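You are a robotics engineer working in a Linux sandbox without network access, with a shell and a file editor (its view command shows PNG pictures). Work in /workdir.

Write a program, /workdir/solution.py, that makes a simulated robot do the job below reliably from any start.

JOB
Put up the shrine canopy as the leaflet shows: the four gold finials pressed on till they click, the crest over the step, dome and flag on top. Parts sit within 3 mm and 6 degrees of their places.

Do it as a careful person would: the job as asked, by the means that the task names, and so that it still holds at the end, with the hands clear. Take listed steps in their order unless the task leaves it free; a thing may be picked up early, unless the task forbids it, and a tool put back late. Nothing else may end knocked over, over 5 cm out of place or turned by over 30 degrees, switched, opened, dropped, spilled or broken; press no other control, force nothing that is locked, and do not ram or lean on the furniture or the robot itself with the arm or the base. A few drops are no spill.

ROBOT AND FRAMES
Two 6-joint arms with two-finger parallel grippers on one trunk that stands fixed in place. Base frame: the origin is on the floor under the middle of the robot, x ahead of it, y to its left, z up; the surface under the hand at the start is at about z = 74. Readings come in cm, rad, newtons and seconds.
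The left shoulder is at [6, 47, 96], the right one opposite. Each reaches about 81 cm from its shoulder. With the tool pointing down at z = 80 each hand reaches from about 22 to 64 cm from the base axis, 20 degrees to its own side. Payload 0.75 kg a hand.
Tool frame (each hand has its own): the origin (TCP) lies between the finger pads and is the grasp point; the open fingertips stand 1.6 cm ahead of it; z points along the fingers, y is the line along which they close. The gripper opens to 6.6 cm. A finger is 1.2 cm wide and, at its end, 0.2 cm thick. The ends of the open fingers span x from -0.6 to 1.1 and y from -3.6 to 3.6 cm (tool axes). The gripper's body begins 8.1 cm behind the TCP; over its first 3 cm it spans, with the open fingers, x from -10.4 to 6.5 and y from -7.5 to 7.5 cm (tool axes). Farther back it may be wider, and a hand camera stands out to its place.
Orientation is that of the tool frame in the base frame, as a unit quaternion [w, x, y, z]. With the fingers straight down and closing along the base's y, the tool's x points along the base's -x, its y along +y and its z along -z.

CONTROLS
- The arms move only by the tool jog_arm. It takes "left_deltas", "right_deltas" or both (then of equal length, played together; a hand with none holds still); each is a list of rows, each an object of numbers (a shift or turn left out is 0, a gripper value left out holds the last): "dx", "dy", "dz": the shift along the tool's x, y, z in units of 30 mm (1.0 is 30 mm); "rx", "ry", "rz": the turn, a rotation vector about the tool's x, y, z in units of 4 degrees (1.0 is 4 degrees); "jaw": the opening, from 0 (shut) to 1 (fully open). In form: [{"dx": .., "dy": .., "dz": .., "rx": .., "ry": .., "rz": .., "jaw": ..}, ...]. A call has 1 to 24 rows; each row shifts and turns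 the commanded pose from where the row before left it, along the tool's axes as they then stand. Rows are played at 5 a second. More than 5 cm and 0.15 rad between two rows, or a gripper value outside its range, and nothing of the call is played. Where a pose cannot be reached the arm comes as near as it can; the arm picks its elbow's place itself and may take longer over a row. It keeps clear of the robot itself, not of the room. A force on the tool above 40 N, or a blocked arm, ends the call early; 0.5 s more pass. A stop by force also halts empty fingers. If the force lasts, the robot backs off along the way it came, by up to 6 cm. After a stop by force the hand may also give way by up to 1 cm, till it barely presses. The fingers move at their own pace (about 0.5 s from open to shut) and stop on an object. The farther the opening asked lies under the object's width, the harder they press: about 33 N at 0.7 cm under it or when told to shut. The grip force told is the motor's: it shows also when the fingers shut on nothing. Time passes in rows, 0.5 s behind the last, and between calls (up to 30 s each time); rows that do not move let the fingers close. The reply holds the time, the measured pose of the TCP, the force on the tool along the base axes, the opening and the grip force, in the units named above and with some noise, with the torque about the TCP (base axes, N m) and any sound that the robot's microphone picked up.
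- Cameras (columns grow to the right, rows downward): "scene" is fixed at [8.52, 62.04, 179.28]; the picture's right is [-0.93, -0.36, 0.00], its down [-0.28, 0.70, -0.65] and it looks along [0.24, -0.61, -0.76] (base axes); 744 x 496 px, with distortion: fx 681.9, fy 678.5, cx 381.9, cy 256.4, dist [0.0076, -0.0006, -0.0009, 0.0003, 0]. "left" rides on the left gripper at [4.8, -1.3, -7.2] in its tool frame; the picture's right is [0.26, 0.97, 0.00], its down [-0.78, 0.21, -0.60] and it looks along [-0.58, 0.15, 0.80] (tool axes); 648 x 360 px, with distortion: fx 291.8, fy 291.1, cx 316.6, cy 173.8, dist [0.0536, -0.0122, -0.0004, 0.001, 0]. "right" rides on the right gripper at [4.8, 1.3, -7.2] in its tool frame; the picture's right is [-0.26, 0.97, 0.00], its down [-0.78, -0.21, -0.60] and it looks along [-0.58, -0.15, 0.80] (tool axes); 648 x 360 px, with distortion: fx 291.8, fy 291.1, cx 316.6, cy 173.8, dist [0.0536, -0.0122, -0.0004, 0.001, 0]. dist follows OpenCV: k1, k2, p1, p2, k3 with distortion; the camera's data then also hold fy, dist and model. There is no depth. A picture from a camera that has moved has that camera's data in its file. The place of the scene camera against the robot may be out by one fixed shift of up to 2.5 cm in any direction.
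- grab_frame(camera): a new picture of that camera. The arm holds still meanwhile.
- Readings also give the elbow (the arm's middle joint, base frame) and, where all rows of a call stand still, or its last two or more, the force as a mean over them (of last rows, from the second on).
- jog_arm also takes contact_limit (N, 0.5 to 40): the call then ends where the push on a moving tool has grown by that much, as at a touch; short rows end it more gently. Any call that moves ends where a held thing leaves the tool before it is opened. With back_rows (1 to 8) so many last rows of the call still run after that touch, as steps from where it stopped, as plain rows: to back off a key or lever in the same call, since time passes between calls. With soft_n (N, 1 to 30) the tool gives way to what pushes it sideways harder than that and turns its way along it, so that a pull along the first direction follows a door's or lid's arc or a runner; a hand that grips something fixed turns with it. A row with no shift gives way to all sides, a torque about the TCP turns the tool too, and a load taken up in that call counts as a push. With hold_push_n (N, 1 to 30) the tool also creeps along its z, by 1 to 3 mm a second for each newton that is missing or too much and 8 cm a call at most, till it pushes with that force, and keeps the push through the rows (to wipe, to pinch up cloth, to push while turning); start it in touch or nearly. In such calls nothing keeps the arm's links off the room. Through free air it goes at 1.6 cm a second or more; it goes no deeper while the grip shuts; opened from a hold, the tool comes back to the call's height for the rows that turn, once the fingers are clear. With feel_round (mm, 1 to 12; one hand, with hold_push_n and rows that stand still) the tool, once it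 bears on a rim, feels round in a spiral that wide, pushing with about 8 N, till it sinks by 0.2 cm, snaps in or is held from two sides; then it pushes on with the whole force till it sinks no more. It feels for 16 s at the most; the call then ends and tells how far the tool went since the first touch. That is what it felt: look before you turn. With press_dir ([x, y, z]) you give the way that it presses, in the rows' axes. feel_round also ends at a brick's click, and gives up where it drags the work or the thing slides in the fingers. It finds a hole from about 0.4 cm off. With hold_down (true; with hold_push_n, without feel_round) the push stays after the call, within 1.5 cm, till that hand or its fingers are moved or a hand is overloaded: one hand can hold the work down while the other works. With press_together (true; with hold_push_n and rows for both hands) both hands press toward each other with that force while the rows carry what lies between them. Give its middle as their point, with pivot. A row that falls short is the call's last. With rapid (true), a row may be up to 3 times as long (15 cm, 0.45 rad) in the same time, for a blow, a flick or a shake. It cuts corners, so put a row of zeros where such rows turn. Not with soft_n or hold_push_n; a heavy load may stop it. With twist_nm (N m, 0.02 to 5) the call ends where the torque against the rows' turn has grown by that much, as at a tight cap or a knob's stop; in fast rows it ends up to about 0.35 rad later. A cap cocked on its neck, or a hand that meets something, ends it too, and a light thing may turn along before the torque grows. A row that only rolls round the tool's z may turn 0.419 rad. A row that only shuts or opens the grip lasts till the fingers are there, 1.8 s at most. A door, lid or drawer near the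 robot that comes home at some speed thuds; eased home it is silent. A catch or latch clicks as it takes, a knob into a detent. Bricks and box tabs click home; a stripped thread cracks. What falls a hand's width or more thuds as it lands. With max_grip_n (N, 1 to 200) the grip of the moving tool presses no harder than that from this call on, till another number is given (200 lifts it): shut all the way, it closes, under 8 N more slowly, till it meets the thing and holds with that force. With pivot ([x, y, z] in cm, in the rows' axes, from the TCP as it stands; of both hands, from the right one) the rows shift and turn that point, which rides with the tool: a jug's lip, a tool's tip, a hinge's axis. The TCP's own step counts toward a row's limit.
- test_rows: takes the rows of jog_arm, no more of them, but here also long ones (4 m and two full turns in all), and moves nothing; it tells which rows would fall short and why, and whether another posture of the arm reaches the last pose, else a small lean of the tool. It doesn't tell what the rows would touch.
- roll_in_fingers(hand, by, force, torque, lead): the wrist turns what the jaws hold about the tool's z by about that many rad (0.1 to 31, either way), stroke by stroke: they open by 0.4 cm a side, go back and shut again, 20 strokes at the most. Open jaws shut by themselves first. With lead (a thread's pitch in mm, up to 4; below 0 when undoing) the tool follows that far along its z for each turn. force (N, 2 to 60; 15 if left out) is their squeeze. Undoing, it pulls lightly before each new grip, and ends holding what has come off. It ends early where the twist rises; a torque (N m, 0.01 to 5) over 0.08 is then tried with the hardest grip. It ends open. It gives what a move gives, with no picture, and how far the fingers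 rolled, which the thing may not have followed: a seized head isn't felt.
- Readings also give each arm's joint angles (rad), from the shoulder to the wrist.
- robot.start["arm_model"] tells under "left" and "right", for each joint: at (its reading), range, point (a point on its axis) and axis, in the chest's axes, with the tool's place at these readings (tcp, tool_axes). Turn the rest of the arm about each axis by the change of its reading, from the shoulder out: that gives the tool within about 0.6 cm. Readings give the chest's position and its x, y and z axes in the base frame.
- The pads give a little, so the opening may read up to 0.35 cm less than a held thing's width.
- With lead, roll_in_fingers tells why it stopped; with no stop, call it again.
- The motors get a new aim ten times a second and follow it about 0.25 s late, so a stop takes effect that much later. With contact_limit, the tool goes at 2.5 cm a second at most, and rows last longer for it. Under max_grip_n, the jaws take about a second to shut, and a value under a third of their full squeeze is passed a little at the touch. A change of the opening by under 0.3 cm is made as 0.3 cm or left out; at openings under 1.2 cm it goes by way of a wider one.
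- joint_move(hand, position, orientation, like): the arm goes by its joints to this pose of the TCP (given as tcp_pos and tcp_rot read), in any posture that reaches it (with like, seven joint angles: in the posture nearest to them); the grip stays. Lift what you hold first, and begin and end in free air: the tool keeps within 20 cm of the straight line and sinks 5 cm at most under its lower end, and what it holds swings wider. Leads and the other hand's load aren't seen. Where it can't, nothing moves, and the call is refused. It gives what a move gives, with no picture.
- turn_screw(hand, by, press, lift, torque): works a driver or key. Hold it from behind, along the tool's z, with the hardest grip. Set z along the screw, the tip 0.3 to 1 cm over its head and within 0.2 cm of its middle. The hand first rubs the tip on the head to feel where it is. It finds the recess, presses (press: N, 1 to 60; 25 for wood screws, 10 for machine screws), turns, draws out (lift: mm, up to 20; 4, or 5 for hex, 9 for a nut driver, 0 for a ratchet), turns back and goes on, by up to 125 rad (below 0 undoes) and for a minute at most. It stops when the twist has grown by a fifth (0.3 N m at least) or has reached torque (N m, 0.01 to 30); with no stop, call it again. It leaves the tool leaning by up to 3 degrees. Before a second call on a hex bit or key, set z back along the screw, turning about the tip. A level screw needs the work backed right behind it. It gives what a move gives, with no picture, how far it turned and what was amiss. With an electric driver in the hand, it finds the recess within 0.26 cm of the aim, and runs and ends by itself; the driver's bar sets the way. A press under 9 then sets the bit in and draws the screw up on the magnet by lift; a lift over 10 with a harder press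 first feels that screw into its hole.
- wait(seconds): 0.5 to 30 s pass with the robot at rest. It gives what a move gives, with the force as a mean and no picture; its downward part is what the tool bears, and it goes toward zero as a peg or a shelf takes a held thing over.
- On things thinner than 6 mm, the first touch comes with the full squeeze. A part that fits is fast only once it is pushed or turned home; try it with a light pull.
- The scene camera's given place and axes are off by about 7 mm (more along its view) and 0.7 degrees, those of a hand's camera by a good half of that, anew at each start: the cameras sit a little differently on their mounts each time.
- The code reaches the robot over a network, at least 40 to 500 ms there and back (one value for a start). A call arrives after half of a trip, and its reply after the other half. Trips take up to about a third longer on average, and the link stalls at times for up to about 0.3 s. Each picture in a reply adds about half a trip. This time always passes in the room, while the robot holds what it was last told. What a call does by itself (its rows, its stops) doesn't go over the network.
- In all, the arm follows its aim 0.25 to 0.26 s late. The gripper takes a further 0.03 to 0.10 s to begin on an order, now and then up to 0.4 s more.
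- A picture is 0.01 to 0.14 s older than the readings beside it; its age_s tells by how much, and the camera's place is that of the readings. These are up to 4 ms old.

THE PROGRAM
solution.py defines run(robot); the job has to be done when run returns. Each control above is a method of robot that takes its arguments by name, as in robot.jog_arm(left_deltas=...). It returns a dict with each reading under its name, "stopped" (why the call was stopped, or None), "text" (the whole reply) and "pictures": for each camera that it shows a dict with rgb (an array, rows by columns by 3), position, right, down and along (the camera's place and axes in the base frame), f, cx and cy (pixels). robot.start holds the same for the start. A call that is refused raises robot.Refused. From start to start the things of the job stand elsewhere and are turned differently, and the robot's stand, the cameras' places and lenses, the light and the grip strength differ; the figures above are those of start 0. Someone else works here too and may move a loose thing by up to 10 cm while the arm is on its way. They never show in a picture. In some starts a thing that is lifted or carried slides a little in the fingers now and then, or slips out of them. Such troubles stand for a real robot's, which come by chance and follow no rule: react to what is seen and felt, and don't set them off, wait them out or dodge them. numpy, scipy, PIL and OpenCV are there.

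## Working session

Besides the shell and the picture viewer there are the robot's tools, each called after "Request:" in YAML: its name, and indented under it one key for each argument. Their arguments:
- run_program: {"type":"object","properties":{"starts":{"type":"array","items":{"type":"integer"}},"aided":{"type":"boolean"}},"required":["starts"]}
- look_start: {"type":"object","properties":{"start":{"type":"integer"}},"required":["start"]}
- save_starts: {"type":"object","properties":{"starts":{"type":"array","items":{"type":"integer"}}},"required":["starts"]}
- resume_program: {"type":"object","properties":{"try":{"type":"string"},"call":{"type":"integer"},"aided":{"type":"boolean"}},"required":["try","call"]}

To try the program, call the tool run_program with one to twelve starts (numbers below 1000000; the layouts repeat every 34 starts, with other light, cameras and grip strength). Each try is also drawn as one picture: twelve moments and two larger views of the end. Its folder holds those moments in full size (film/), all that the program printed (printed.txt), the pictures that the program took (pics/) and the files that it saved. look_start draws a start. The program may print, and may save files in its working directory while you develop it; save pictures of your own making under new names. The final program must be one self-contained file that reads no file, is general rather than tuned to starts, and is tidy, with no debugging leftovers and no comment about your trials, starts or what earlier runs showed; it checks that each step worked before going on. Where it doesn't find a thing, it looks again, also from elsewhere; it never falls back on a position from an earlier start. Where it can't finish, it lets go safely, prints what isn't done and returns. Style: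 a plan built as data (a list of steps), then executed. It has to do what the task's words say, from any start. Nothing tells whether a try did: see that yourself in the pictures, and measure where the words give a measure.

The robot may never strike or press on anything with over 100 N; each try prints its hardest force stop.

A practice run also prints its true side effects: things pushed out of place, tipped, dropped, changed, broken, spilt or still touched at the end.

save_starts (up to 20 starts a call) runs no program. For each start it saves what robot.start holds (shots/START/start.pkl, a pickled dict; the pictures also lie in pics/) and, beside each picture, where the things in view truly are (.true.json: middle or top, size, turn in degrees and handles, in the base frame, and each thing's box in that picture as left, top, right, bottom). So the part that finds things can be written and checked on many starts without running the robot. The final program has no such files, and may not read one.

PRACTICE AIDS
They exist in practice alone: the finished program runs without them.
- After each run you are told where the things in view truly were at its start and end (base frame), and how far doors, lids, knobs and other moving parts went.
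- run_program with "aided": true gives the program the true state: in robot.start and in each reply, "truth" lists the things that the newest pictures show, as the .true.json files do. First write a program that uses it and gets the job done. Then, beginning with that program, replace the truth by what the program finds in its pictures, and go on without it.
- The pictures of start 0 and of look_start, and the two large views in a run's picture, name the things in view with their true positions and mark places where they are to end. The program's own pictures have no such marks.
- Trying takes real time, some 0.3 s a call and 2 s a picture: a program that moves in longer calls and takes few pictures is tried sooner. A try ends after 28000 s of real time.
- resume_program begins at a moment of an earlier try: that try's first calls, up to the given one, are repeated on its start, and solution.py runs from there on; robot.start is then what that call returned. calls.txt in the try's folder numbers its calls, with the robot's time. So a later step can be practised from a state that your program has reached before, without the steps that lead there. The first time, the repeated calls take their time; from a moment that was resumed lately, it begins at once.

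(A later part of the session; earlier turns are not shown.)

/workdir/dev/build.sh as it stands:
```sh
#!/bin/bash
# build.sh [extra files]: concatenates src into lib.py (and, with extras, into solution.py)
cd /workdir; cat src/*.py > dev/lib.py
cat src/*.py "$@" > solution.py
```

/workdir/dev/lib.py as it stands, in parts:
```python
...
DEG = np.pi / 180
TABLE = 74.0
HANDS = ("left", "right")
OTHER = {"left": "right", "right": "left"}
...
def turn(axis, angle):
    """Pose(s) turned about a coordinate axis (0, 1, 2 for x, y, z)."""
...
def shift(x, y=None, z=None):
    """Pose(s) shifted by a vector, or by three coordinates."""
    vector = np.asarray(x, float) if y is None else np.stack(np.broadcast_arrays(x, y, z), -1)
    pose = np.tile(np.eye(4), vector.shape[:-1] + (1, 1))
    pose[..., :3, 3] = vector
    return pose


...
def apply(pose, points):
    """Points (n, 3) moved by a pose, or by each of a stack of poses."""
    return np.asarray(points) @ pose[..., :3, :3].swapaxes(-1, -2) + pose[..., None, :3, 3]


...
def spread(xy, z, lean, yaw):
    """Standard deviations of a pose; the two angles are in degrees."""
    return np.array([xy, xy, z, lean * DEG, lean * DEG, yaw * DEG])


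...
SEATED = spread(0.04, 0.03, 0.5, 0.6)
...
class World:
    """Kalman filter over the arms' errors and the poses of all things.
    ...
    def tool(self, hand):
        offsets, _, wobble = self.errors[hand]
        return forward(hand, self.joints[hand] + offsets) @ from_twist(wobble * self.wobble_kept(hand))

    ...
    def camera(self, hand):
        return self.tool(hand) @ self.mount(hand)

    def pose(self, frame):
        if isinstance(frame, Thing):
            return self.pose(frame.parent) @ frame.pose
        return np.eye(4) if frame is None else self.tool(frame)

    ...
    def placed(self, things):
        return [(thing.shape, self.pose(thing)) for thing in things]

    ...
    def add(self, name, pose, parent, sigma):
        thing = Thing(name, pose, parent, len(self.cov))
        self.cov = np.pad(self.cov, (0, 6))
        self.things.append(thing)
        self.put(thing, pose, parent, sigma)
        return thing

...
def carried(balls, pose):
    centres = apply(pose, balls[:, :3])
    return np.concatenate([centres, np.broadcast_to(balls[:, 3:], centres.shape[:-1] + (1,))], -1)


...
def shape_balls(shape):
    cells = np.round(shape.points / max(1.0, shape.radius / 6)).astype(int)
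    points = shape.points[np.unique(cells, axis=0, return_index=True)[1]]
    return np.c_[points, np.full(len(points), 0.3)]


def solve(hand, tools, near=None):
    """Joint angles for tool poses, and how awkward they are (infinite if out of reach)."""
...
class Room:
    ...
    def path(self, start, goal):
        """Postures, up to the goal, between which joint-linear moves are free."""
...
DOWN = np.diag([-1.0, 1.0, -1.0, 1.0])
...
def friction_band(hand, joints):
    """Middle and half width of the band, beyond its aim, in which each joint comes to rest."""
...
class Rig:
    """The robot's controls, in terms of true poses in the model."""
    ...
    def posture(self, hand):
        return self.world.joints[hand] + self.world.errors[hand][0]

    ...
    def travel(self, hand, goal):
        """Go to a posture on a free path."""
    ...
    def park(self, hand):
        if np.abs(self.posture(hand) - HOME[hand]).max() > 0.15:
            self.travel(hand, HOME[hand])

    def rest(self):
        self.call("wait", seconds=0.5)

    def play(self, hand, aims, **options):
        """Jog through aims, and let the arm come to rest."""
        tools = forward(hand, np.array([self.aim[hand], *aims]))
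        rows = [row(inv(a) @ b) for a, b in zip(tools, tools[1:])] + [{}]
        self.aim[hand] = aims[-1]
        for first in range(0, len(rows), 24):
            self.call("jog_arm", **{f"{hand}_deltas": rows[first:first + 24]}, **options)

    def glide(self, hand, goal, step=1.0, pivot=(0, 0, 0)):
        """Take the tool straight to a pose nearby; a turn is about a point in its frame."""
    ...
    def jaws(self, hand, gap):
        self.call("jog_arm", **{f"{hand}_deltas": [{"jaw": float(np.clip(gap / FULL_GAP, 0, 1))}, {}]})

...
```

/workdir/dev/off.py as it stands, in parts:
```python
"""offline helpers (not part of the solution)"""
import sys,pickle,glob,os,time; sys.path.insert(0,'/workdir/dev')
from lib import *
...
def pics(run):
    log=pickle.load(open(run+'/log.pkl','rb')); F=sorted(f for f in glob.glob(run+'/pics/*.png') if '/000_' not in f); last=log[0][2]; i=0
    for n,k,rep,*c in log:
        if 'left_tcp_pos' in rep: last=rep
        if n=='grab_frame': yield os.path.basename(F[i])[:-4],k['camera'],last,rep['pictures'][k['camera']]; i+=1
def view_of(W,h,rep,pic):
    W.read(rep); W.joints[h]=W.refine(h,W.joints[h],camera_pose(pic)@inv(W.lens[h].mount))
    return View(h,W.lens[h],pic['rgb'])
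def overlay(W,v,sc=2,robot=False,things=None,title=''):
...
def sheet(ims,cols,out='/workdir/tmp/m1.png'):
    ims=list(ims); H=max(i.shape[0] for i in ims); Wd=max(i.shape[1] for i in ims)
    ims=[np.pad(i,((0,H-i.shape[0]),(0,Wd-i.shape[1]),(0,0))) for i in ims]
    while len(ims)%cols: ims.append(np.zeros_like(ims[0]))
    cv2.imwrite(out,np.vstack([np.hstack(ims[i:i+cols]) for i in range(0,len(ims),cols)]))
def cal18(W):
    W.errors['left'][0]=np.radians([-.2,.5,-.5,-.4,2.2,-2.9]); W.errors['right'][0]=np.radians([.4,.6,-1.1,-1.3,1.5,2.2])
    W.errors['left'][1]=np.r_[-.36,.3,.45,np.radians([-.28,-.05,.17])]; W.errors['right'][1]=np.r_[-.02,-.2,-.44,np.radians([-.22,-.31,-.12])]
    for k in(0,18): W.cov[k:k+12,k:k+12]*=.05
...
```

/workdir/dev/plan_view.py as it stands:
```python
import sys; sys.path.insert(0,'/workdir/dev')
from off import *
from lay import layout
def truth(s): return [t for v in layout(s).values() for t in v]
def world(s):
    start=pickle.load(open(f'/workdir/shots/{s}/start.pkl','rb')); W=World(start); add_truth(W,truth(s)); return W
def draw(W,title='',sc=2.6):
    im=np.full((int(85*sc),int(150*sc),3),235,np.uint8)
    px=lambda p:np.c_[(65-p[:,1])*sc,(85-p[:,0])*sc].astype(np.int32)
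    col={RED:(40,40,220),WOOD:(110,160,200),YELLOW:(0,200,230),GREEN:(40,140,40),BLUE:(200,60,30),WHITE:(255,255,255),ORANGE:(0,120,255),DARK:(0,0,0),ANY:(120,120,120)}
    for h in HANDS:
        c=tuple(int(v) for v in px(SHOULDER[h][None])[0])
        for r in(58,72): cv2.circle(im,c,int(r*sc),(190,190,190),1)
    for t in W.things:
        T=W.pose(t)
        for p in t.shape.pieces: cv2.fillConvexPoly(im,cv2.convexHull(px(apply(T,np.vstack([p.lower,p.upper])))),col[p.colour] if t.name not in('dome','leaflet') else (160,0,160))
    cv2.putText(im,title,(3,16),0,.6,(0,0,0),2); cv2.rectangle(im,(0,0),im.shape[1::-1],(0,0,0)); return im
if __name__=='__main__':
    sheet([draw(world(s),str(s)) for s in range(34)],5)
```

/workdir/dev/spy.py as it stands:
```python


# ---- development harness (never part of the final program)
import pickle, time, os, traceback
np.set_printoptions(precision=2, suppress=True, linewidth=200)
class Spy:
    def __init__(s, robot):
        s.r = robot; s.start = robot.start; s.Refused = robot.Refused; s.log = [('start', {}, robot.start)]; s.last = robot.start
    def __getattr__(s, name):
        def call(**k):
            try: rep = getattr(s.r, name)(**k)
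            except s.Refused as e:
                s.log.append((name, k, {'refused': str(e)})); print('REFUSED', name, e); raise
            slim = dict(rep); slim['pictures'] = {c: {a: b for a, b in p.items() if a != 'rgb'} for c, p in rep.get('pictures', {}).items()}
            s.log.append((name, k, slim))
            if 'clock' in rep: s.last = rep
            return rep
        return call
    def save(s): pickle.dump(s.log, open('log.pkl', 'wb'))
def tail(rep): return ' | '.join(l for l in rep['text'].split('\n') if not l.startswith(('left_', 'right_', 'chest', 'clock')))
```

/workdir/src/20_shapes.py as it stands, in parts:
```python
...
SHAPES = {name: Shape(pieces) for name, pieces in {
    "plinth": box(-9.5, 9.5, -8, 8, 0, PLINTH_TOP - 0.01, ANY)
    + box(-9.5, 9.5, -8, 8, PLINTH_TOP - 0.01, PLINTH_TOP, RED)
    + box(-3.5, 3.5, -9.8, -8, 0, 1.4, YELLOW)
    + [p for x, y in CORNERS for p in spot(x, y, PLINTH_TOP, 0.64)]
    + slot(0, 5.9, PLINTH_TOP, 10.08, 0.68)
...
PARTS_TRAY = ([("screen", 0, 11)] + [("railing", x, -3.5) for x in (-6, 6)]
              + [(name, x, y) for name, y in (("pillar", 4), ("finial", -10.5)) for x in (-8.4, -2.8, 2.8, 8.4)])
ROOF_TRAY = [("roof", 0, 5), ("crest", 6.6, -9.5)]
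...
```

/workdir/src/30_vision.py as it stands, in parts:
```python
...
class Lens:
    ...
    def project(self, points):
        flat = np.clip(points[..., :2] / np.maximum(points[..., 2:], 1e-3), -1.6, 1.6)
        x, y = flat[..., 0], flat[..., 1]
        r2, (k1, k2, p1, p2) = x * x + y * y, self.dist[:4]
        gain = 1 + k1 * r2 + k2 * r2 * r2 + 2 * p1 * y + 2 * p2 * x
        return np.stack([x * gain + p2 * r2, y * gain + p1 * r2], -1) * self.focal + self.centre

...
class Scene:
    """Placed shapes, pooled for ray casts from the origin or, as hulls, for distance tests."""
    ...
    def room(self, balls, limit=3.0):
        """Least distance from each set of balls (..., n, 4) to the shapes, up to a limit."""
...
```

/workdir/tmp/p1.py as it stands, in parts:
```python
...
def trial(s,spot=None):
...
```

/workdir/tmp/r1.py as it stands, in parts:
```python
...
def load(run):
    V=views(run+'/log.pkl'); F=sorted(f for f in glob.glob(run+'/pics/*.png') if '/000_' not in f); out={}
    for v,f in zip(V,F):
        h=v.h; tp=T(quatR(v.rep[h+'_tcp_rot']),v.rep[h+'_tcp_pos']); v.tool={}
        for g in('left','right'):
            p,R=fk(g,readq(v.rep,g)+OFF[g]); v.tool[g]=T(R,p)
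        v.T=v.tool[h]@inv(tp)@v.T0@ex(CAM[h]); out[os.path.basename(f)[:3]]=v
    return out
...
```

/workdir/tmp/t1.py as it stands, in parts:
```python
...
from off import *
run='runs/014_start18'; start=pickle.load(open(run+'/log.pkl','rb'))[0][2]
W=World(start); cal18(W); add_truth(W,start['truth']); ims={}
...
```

```bash
cd /workdir && cat > tmp/p2.py <<'EOF'
import sys; sys.path.insert(0,'/workdir/tmp')
from p1 import *
import p1
old=p1.world
def world2(s):
    W=old(s)
    for t in W.things:
        if t.name=='dome': t.pose,t.parent=shift(30,-45,75.2),None
        if t.name=='flag': t.pose=shift(30,-35,74.6)@turn(2,-1.5)@turn(0,96*DEG)
    return W
p1.world=world2
X=float(sys.argv[1])
for s in map(int,sys.argv[2:]):
    W=world(s); sc=Scene(W.placed([t for t in W.things if t.name=='tray']),True); B=shape_balls(SHAPES['plinth'])
    for y in np.arange(4,-40,-1.):
        P=shift(X,y,74)@turn(2,-np.pi/2)
        if sc.room(carried(B,P))>2: break
    trial(s,P)
EOF
python3 tmp/p2.py 34 $(seq 0 33) | tail -n +2 & python3 - <<'EOF'
import cv2,json,numpy as np
ims=[]
for s in (0,7,10,14,23,29):
    im=cv2.imread(f'/workdir/shots/{s}/pics/000_scene.png'); c=json.load(open(f'/workdir/shots/{s}/pics/000_scene.json'))
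    X,Y=np.meshgrid(np.arange(95,0,-.3),np.arange(70,-80,-.3),indexing='ij'); P=np.dstack([X,Y,X*0+74])-c['position']
    z=P@np.array(c['along']); u=P@np.array(c['right'])/z*c['f']+c['cx']; v=P@np.array(c['down'])/z*c['f']+c['cy']
    o=cv2.remap(im,u.astype('f4'),v.astype('f4'),1)
    for x in(20,30,70,80): cv2.line(o,(0,int((95-x)/.3)),(500,int((95-x)/.3)),(255,0,255)); cv2.putText(o,str(x),(0,int((95-x)/.3)),0,.4,(255,0,255))
    ims.append(o)
cv2.imwrite('/workdir/tmp/m1.png',np.vstack([np.hstack(ims[:3]),np.hstack(ims[3:])]))
EOF
wait
```

```text
0 [ 34. -20.] -90 sc:L+9 ra:R2 ra:L+9 pi:R1 pi:R2 pi:L1 pi:R3 ro:R0 fi:R1 fi:R1 fi:R2 fi:R2 cr:R0 do:R0 fl:--99
1 [34. -2.] -90 sc:L3 ra:L2 ra:--99 pi:L1 pi:L2 pi:L1 pi:L1 ro:R0 fi:L1 fi:L3 fi:L1 fi:L2 cr:R0 do:R0 fl:--99
2 [34.  3.] -90 sc:L3 ra:L2 ra:--99 pi:L1 pi:L1 pi:L1 pi:L1 ro:R0 fi:L1 fi:L2 fi:L1 fi:L2 cr:R1
3 [ 34. -16.] -90 sc:--99 ra:R3 ra:L+8 pi:L2 pi:R3 pi:L1 pi:R6 ro:R0 fi:R2 fi:R4 fi:L2 fi:R4 cr:R0 do:R0 fl:--99
4 [34.  0.] -90 sc:L1 ra:L2 ra:--99 pi:L1 pi:L1 pi:L1 pi:L1 ro:R0 fi:L1 fi:L3 fi:L1 fi:L2 cr:R0 do:R0 fl:--99
5 [ 34. -10.] -90 sc:L2 ra:L2 ra:--99 pi:L1 pi:R3 pi:L1 pi:L2 ro:R0 fi:L2 fi:R5 fi:L1 fi:L3 cr:R0 do:R0 fl:--99
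6 [34.  4.] -90 sc:L0 ra:L2 ra:--99 pi:L1 pi:L1 pi:L1 pi:L1 ro:R0 fi:L1 fi:L2 fi:L1 fi:L1 cr:R1
7 [ 34. -20.] -90 sc:--99 ra:R2 ra:L+8 pi:R2 pi:R3 pi:L1 pi:R8 ro:R0 fi:R2 fi:R2 fi:R2 fi:R5 cr:R0 do:R0 fl:--99
8 [34. -4.] -90 sc:--99 ra:L2 ra:--99 pi:L1 pi:L2 pi:L1 pi:L1 ro:R0 fi:L1 fi:L3 fi:L1 fi:L2 cr:R0 do:R0 fl:--99
9 [34. -5.] -90 sc:L2 ra:L2 ra:--99 pi:L1 pi:L3 pi:L1 pi:L1 ro:R0 fi:L1 fi:L4 fi:L1 fi:L2 cr:R0 do:R0 fl:--99
10 [34.  4.] -90 sc:--99 ra:L2 ra:--99 pi:L1 pi:L1 pi:L1 pi:L1 ro:R0 fi:L1 fi:L2 fi:L1 fi:L1 cr:R1 do:R1 fl:--99
11 [34.  3.] -90 sc:L1 ra:L2 ra:--99 pi:L1 pi:L1 pi:L1 pi:L1 ro:R0 fi:L1 fi:L2 fi:L1 fi:L2 cr:R1 do:R1 fl:--99
12 [ 34. -12.] -90 sc:--99 ra:L2 ra:R4 pi:L1 pi:R3 pi:L2 pi:L3 ro:R0 fi:L2 fi:L+6 fi:L1 fi:L4 cr:R0 do:R0 fl:--99
13 [34. -8.] -90 sc:--99 ra:L2 ra:--99 pi:L1 pi:R3 pi:L1 pi:L2 ro:R0 fi:L2 fi:L5 fi:L1 fi:L3 cr:R0 do:R0 fl:--99
14 [ 34. -14.] -90 sc:L+9 ra:L2 ra:R4 pi:L1 pi:R3 pi:L1 pi:L3 ro:R0 fi:L2 fi:R2 fi:L1 fi:L4 cr:R0 do:R0 fl:--99
15 [34. -4.] -90 sc:L2 ra:L2 ra:--99 pi:L1 pi:L2 pi:L1 pi:L1 ro:R0 fi:L1 fi:L3 fi:L1 fi:L2 cr:R0 do:R0 fl:--99
16 [34.  2.] -90 sc:L1 ra:L2 ra:--99 pi:L1 pi:L1 pi:L1 pi:L1 ro:R0 fi:L1 fi:L2 fi:L1 fi:L2 cr:R1 do:R1 fl:--99
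17 [ 34. -18.] -90 sc:R7 ra:L+9 ra:--99 pi:R1 pi:R2 pi:L1 pi:R2 ro:R0 fi:R1 fi:R1 fi:R2 fi:R4 cr:R0 do:R0 fl:--99
18 [34.  4.] -90 sc:L0 ra:L2 ra:--99 pi:L1 pi:L1 pi:L1 pi:L1 ro:R0 fi:L1 fi:L2 fi:L1 fi:L1 cr:R1 do:R1 fl:--99
19 [34. -8.] -90 sc:L2 ra:L2 ra:--99 pi:L1 pi:L3 pi:L1 pi:L2 ro:R0 fi:L2 fi:L5 fi:L1 fi:L3 cr:R1 do:R0 fl:--99
20 [34. -4.] -90 sc:--99 ra:L2 ra:--99 pi:L1 pi:L2 pi:L1 pi:L1 ro:R0 fi:L1 fi:L3 fi:L1 fi:L2 cr:R0 do:R0 fl:--99
21 [34.  2.] -90 sc:L0 ra:L2 ra:--99 pi:L1 pi:L1 pi:L1 pi:L1 ro:R0 fi:L1 fi:L2 fi:L1 fi:L2 cr:R1 do:R1 fl:--99
22 [34.  4.] -90 sc:L0 ra:L2 ra:L2 pi:L1 pi:L1 pi:L1 pi:L1 ro:R0 fi:L1 fi:L2 fi:L1 fi:L1 cr:R1 do:R1 fl:--99
23 [ 34. -24.] -90 sc:--99 ra:L+9 ra:--99 pi:R1 pi:R2 pi:L2 pi:R4 ro:R0 fi:R1 fi:R1 fi:R1 fi:R2 cr:R1 do:R0 fl:--99
24 [34. -8.] -90 sc:L2 ra:L2 ra:--99 pi:L1 pi:R3 pi:L1 pi:L2 ro:R0 fi:L2 fi:L5 fi:L1 fi:L3 cr:R0 do:R0 fl:--99
25 [ 34. -14.] -90 sc:L+10 ra:L2 ra:--99 pi:L1 pi:R2 pi:L1 pi:R3 ro:R0 fi:R2 fi:R3 fi:L2 fi:R4 cr:R0 do:R0
26 [34. -3.] -90 sc:L3 ra:L2 ra:--99 pi:L1 pi:L2 pi:L1 pi:L1 ro:R0 fi:L1 fi:L3 fi:L1 fi:L2 cr:R0 do:R0 fl:--99
27 [ 34. -22.] -90 sc:R8 ra:L+8 ra:--99 pi:R1 pi:R2 pi:L2 pi:R2 ro:R0 fi:R1 fi:R1 fi:R2 fi:R3 cr:R1 do:R0
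28 [34. -3.] -90 sc:L1 ra:L2 ra:--99 pi:L1 pi:L2 pi:L1 pi:L1 ro:R0 fi:L1 fi:L3 fi:L1 fi:L2 cr:--99 do:R0 fl:--99
29 [34.  1.] -90 sc:--99 ra:L2 ra:--99 pi:L1 pi:L1 pi:L1 pi:L1 ro:R0 fi:L1 fi:L2 fi:L1 fi:L1 cr:R0 do:R0 fl:--99
30 [34.  4.] -90 sc:L0 ra:L2 ra:L2 pi:L1 pi:L1 pi:L1 pi:L1 ro:R0 fi:L1 fi:L2 fi:L1 fi:L1 cr:R1 do:R1 fl:--99
31 [34. -8.] -90 sc:L2 ra:L2 ra:--99 pi:L1 pi:L3 pi:L1 pi:L2 ro:R0 fi:L1 fi:L5 fi:L1 fi:L3 cr:R0 do:R0 fl:--99
32 [ 34. -10.] -90 sc:L5 ra:L2 ra:--99 pi:L1 pi:L4 pi:L1 pi:L2 ro:R0 fi:L2 fi:L+6 fi:L1 fi:L3 cr:R0 do:R0 fl:--99
33 [34.  2.] -90 sc:L1 ra:L2 ra:--99 pi:L1 pi:L1 pi:L1 pi:L1 ro:R0 fi:L1 fi:L2 fi:L1 fi:L2 cr:R1
```

View /workdir/tmp/m1.png

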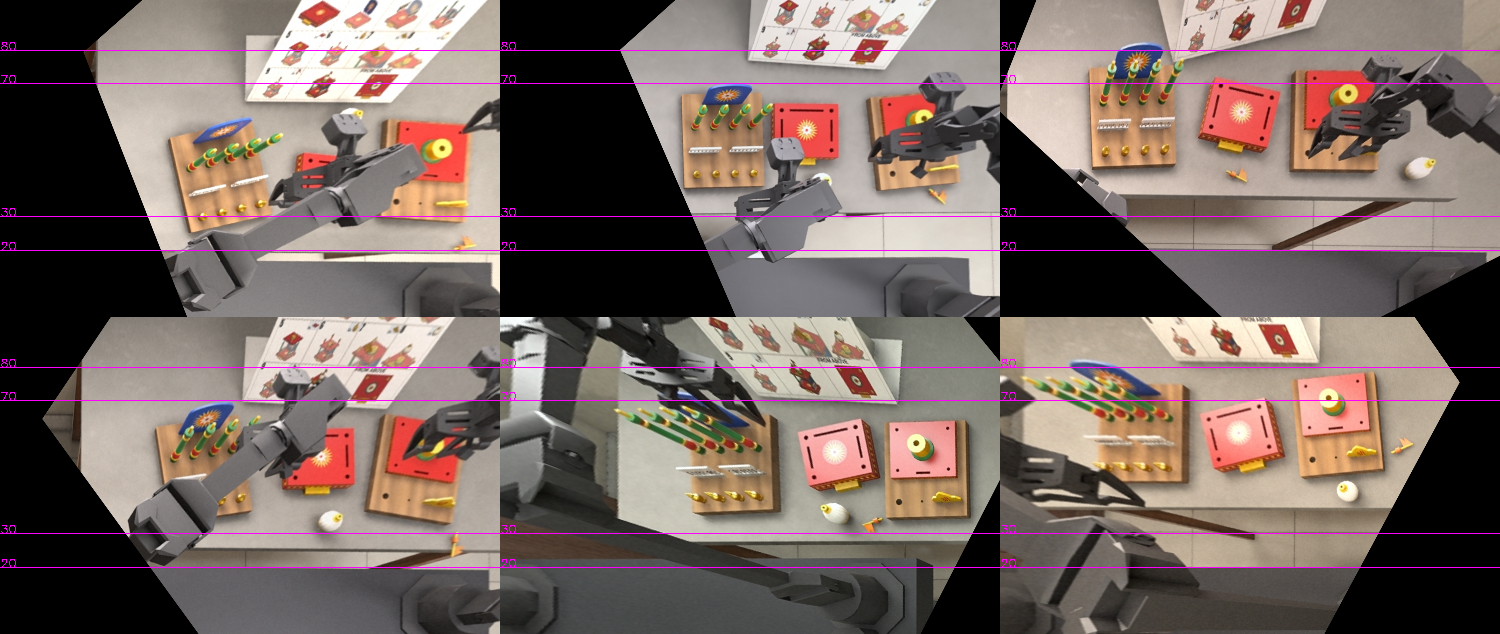

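```bash
cd /workdir
cat > tmp/t2.py <<'EOF'
import sys; sys.path.insert(0,'/workdir/dev')
from off import *
run='runs/014_start18'; start=pickle.load(open(run+'/log.pkl','rb'))[0][2]
W=World(start); cal18(W); ims=[]
for name,h,rep,pic in pics(run):
    v=view_of(W,h,rep,pic); o=OTHER[h]; T=inv(W.camera(h))@W.tool(o); p=apply(T,[(0,0,-8)])[0]
    if p[2]>3 and p[2]<40 and abs(p[0])<.8*p[2] and abs(p[1])<.5*p[2]:
        print(name,h,p,'cam in tool',inv(T)[:3,3],W.gap[o])
        v.image=255*(v.image/255)**.6
        im=overlay(W,v,2,True,[],title=name); c=(np.array([647,359])-v.lens.project(p))*2; x=int(np.clip(c[0]-300,0,696)); y=int(np.clip(c[1]-240,0,240))
        im=im[y:y+480,x:x+600].copy(); cv2.putText(im,name,(5,18),0,.6,(255,0,255),2); ims.append(im)
sheet(ims[:9],3)
EOF
python3 tmp/t2.py
```

```text
060_right right [ 0.11 -3.99 26.41] cam in tool [  3.34 -26.11 -12.53] 6.59
064_right right [ 0.08 -6.23 26.39] cam in tool [ 15.63 -21.16 -14.59] 6.59
069_right right [ 0.92 -0.62 20.15] cam in tool [  2.28 -20.03  -8.98] 0.0
075_right right [ 0.88 -1.08 19.98] cam in tool [19.85  2.13 -9.56] 0.0
078_right right [ 0.98 -0.99 19.95] cam in tool [19.83  2.14 -9.42] 6.55
081_right right [ 0.25 -6.76 27.9 ] cam in tool [ 27.63   3.08 -15.13] 6.55
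103_right right [ 2.38  5.92 12.04] cam in tool [ -1.22 -12.24  -2.15] 1.96
107_right right [ 2.73  5.83 11.9 ] cam in tool [ -1.15 -12.13  -2.11] 1.96
```

View /workdir/tmp/m1.png

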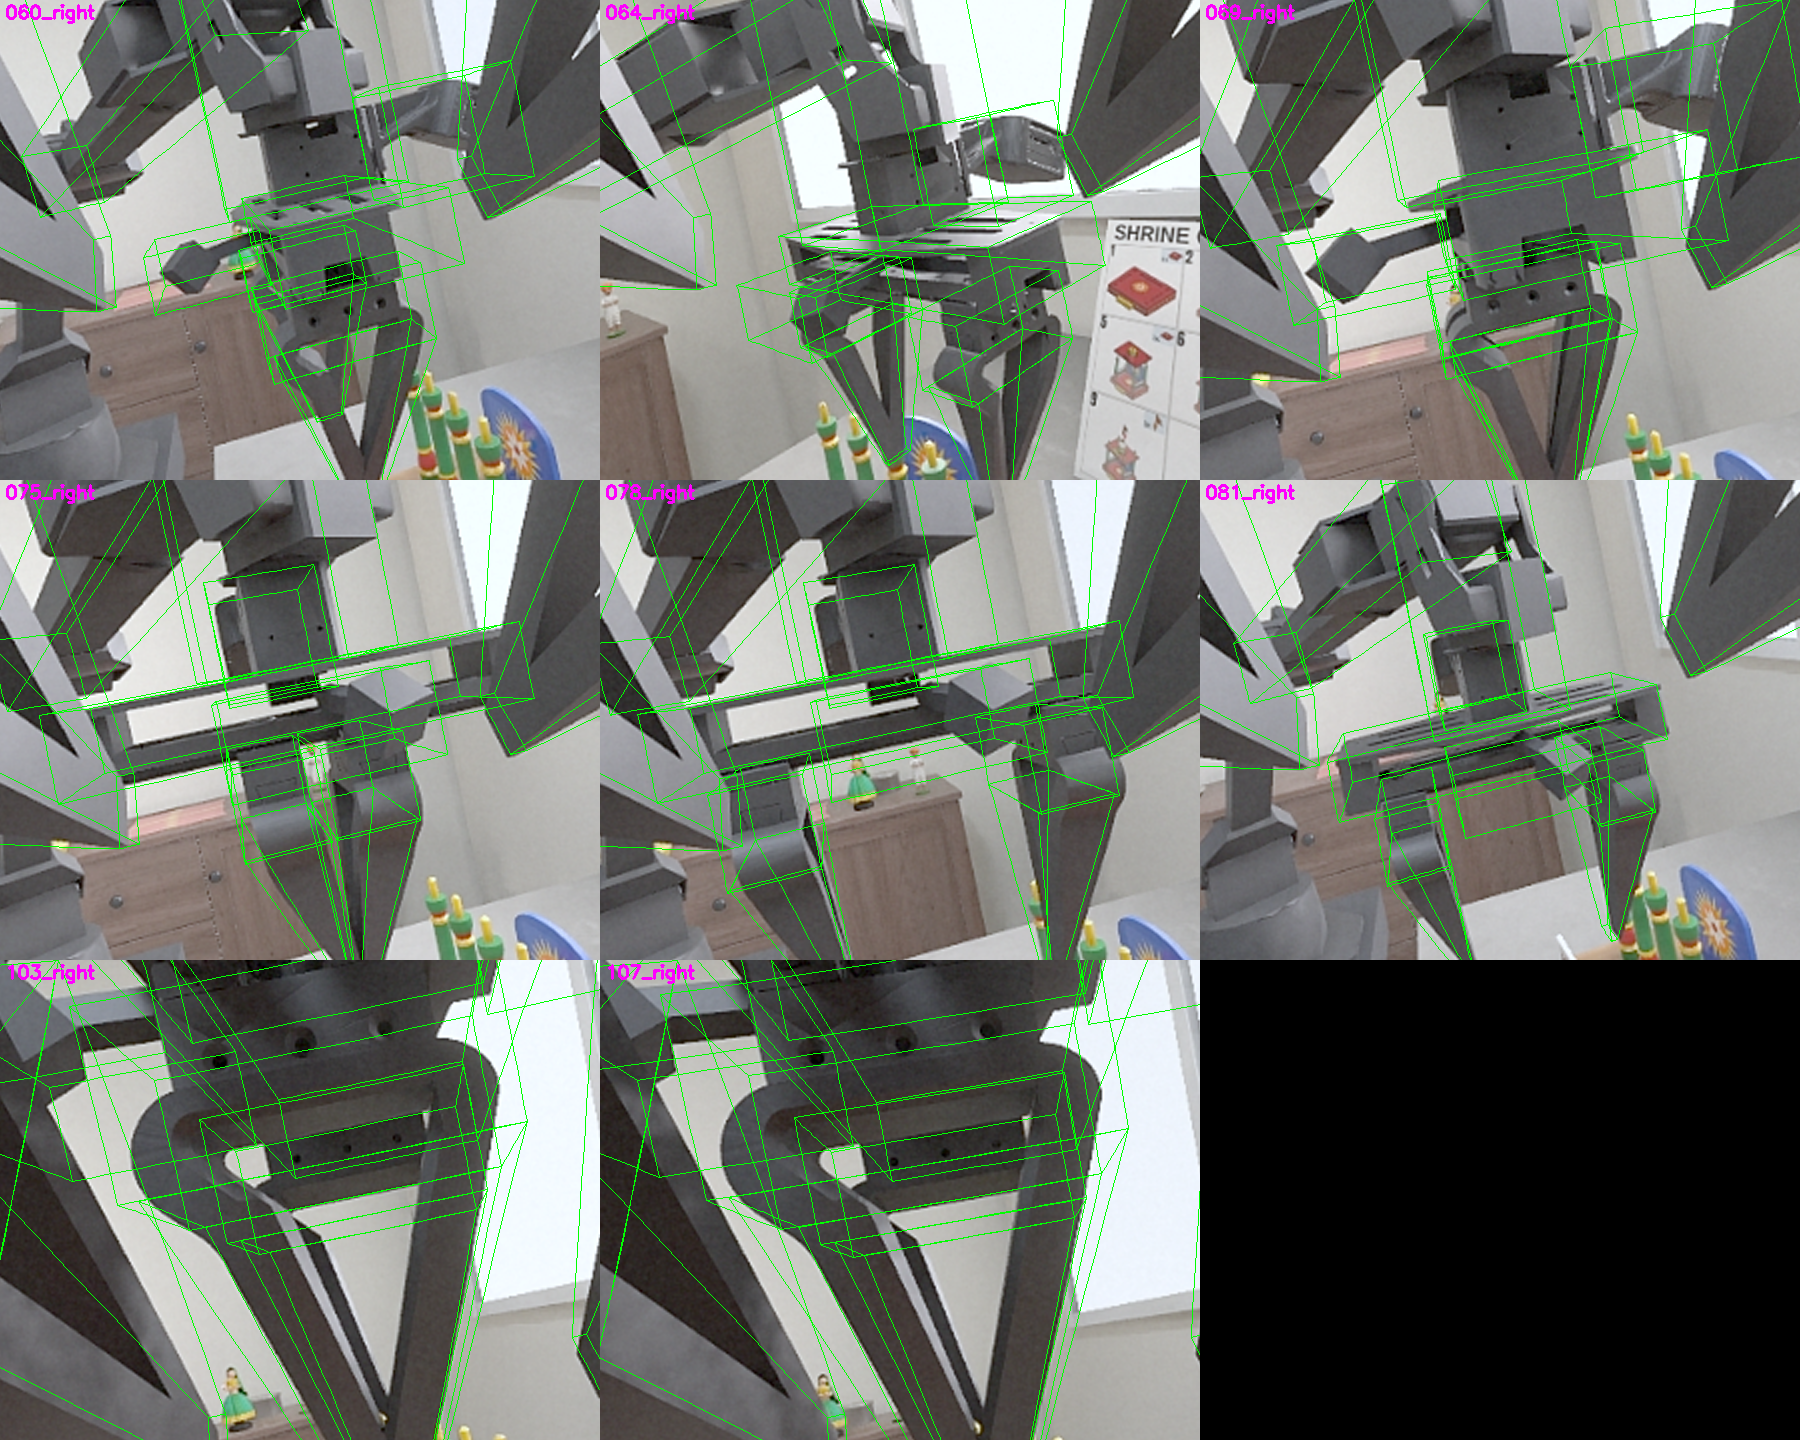

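```bash
cd /workdir
cat >> dev/spy.py <<'EOF'
def add_truth(W,truth,sig=1.):
    t={}
    for x in truth: t.setdefault(x['name'],x)
    P=lambda x,dy,z:shift(x['centre'][0],x['centre'][1],z)@turn(2,x['yaw']*DEG)@shift(0,dy,0)
    s=spread(.3*sig,.03,.1,1.*sig)
    W.add('plinth',P(t['canopy plinth'],.9,74),None,s)
    a=W.add('tray',P(t['back screen'],-11,74),None,s)
    for n,x,y in PARTS_TRAY: W.add(n,shift(x,y,2),a,SEATED)
    a=W.add('tray',P(t['canopy roof'],-5,74),None,s)
    for n,x,y in ROOF_TRAY: W.add(n,shift(x,y,2),a,SEATED)
    d=t.get('dome')
    if d and d['tilt']<5: W.add('dome',P(d,0,d['foot_top_z'][0]+1.2),None,s)
    d=t.get('saffron flag')
    if d and d['tilt']>80: W.add('flag',P(d,0,74.45)@turn(0,d['tilt']*DEG)@shift(-1.35,0,-2.05),None,spread(.4,.1,5,5))
def cal18(W):
    W.errors['left'][0]=np.radians([-.2,.5,-.5,-.4,2.2,-2.9]); W.errors['right'][0]=np.radians([.4,.6,-1.1,-1.3,1.5,2.2])
    W.errors['left'][1]=np.r_[-.36,.3,.45,np.radians([-.28,-.05,.17])]; W.errors['right'][1]=np.r_[-.02,-.2,-.44,np.radians([-.22,-.31,-.12])]
    for k in(0,18): W.cov[k:k+12,k:k+12]*=.05
def true_of(r,*names):
    rep=r.grab_frame(camera='scene')
    return [(t['name'][-6:],t['centre'],t['yaw'],t['tilt']) for t in rep['truth'] if t['name'] in names]
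EOF
cat > tmp/go.py <<'EOF'
def run(robot):
    r=Spy(robot); R=Rig(r); W=R.world; cal18(W); add_truth(W,r.start['truth'])
    def drag(h,p,az,tilt,gap,press,moves,name):
        T=shift(p)@turn(2,az*DEG)@turn(1,-tilt*DEG)@DOWN@shift(0,0,-1.6)
        R.jaws(h,gap); R.travel(h,solve(h,shift(0,0,3)@T)[0]); 
        R.glide(h,shift(0,0,-press)@T); print('down',(W.tool(h)-T)[:3,3],R.reply[h+'_contact_force'],true_of(r,name))
        for m in moves:
            m=np.array(m,float); T=shift(m)@T
            # commanded as if free
            q0=solve(h,shift(-m)@shift(0,0,-press)@T,R.posture(h))[0]
            qs=[solve(h,shift(-m*(1-k))@shift(0,0,-press)@T,q0)[0]-W.errors[h][0] for k in np.linspace(0,1,8)[1:]]
            mid,half=friction_band(h,q0); way=np.sign(qs[-1]-q0+W.errors[h][0]); way[1]=1
            R.play(h,[q-mid+way*half for q in qs]); R.rest()
            print('drag',m,(W.tool(h)-T)[:3,3],R.reply[h+'_contact_force'],true_of(r,name))
        R.glide(h,shift(0,0,4)@W.tool(h)); print('up',true_of(r,name))
    try:
        for h in HANDS: R.park(h)
        drag('right',(44.2,2.9,76.8),53,35,5,.6,[(-4,0,0)],'canopy plinth')
        c=true_of(r,'canopy plinth')[0][1]; W.things[0].pose[:2,3]=np.array(c[:2])+(.9,0)
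        drag('right',(c[0]+.9,c[1],76.8),53,35,5,1.5,[(-4,0,0),(-3,0,0),(4,-3,0),(3,-3,0)],'canopy plinth')
        R.park('right')
        drag('left',(35.5,31.9,76),0,30,0,1.5,[(-3,0,0),(-3,0,0)],'back screen')
    except Exception: traceback.print_exc()
    finally: r.save()
EOF
dev/build.sh dev/spy.py tmp/go.py
```

```text
(no output)
```

Request:
run_program:
  starts: [18]
  aided: true

```text
start 18: the program ran to its end; ended at 57 s after 44 calls; force stops 1, the hardest at 41 N; side effects: makhar board l is still touched; picture: runs/017_start18/film.png
truly, at the start (base frame, cm): canopy plinth middle [43.3, 2.9, 75.4], turned -87.0 degrees; pillar middle [45.9, 40.9, 82.4], turned -87.0 degrees; pillar middle [46.3, 35.3, 82.4], turned -87.0 degrees; pillar middle [46.6, 29.7, 82.4], turned -87.0 degrees; pillar middle [46.9, 24.1, 82.4], turned -87.0 degrees; back screen middle [53.4, 32.9, 80.7], turned -87.0 degrees; side railing middle [38.6, 38.0, 77.2], turned -87.0 degrees; side railing middle [39.3, 26.1, 77.2], turned -87.0 degrees; canopy roof middle [50.1, -27.0, 77.7], turned -87.0 degrees; dome middle [33.7, -11.9, 77.1], turned -87.0 degrees; saffron flag middle [56.1, -9.7, 74.4], turned 81.0 degrees; crest middle [35.9, -34.3, 77.6], turned -87.0 degrees; gold finial middle [31.5, 40.0, 77.7], turned -87.0 degrees; gold finial middle [31.8, 34.4, 77.7], turned -87.0 degrees; gold finial middle [32.1, 28.9, 77.7], turned -87.0 degrees; gold finial middle [32.4, 23.3, 77.7], turned -87.0 degrees
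truly, at the end (base frame, cm): canopy plinth middle [43.6, 1.1, 75.4], turned -87.0 degrees; pillar middle [46.7, 40.5, 82.4], turned -86.0 degrees; pillar middle [47.0, 34.9, 82.4], turned -86.0 degrees; pillar middle [47.4, 29.3, 82.4], turned -86.0 degrees; pillar middle [47.7, 23.7, 82.4], turned -86.0 degrees; back screen middle [54.2, 32.5, 80.7], turned -86.0 degrees; side railing middle [39.4, 37.6, 77.2], turned -86.0 degrees; side railing middle [40.1, 25.6, 77.2], turned -86.0 degrees; canopy roof middle [50.1, -27.0, 77.7], turned -87.0 degrees; dome middle [33.7, -11.9, 77.1], turned -87.0 degrees; saffron flag middle [56.1, -9.7, 74.4], turned 81.0 degrees; crest middle [35.9, -34.3, 77.6], turned -87.0 degrees; gold finial middle [32.2, 39.6, 77.7], turned -87.0 degrees; gold finial middle [32.6, 34.1, 77.7], turned -86.0 degrees; gold finial middle [32.9, 28.4, 77.7], turned -86.0 degrees; gold finial middle [33.2, 22.8, 77.7], turned -87.0 degrees
down [0.07 0.31 0.55] [-10.4, -11.8, 12.9] [('plinth', [43.3, 2.9, 75.4], -87.0, 0)]
drag [-4.  0.  0.] [ 1.47 -0.02  0.52] [12.5, 9.5, 8.7] [('plinth', [42.9, 2.8, 75.4], -87.0, 0)]
up [('plinth', [42.9, 2.8, 75.4], -87.0, 0)]
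down [0.58 0.53 0.52] [-10.1, -14.1, 16.4] [('plinth', [43.1, 3.0, 75.4], -87.0, 0)]
drag [-4.  0.  0.] [1.77 0.32 0.52] [12.9, 8.8, 12.6] [('plinth', [42.3, 2.9, 75.4], -87.0, 0)]
drag [-3.  0.  0.] [1.73 0.53 0.52] [11.0, 8.9, 13.0] [('plinth', [41.1, 3.1, 75.4], -87.0, 0)]
drag [ 4. -3.  0.] [-0.54  1.92  0.53] [-2.3, 9.2, 14.6] [('plinth', [41.9, 2.5, 75.4], -87.0, 0)]
drag [ 3. -3.  0.] [-0.34  1.95  0.53] [-0.1, 8.8, 13.3] [('plinth', [43.6, 1.1, 75.4], -87.0, 0)]
up [('plinth', [43.6, 1.1, 75.4], -87.0, 0)]
Traceback (most recent call last):
  File "solution.py", line 1246, in run
    drag('left',(35.5,31.9,76),0,30,0,1.5,[(-3,0,0),(-3,0,0)],'back screen')
    ~~~~^^^^^^^^^^^^^^^^^^^^^^^^^^^^^^^^^^^^^^^^^^^^^^^^^^^^^^^^^^^^^^^^^^^^
  File "solution.py", line 1230, in drag
    R.glide(h,shift(0,0,-press)@T); print('down',(W.tool(h)-T)[:3,3],R.reply[h+'_contact_force'],true_of(r,name))
    ~~~~~~~^^^^^^^^^^^^^^^^^^^^^^^
  File "solution.py", line 1013, in glide
    self.play(hand, [pairs[0][0]] + [aim for _, aim in pairs])
    ~~~~~~~~~^^^^^^^^^^^^^^^^^^^^^^^^^^^^^^^^^^^^^^^^^^^^^^^^^
  File "solution.py", line 998, in play
    self.call("jog_arm", **{f"{hand}_deltas": rows[first:first + 24]}, **options)
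    ~~~~~~~~~^^^^^^^^^^^^^^^^^^^^^^^^^^^^^^^^^^^^^^^^^^^^^^^^^^^^^^^^^^^^^^^^^^^^
  File "solution.py", line 937, in call
    raise Trouble(f"{control} was stopped: {reply['stopped']}")
<run_path>.Trouble: jog_arm was stopped: stopped in row 7 (left hand): the force on the tool passed its limit at 41 N (the readings are from after the stop); the commanded pose is now the measured one
```

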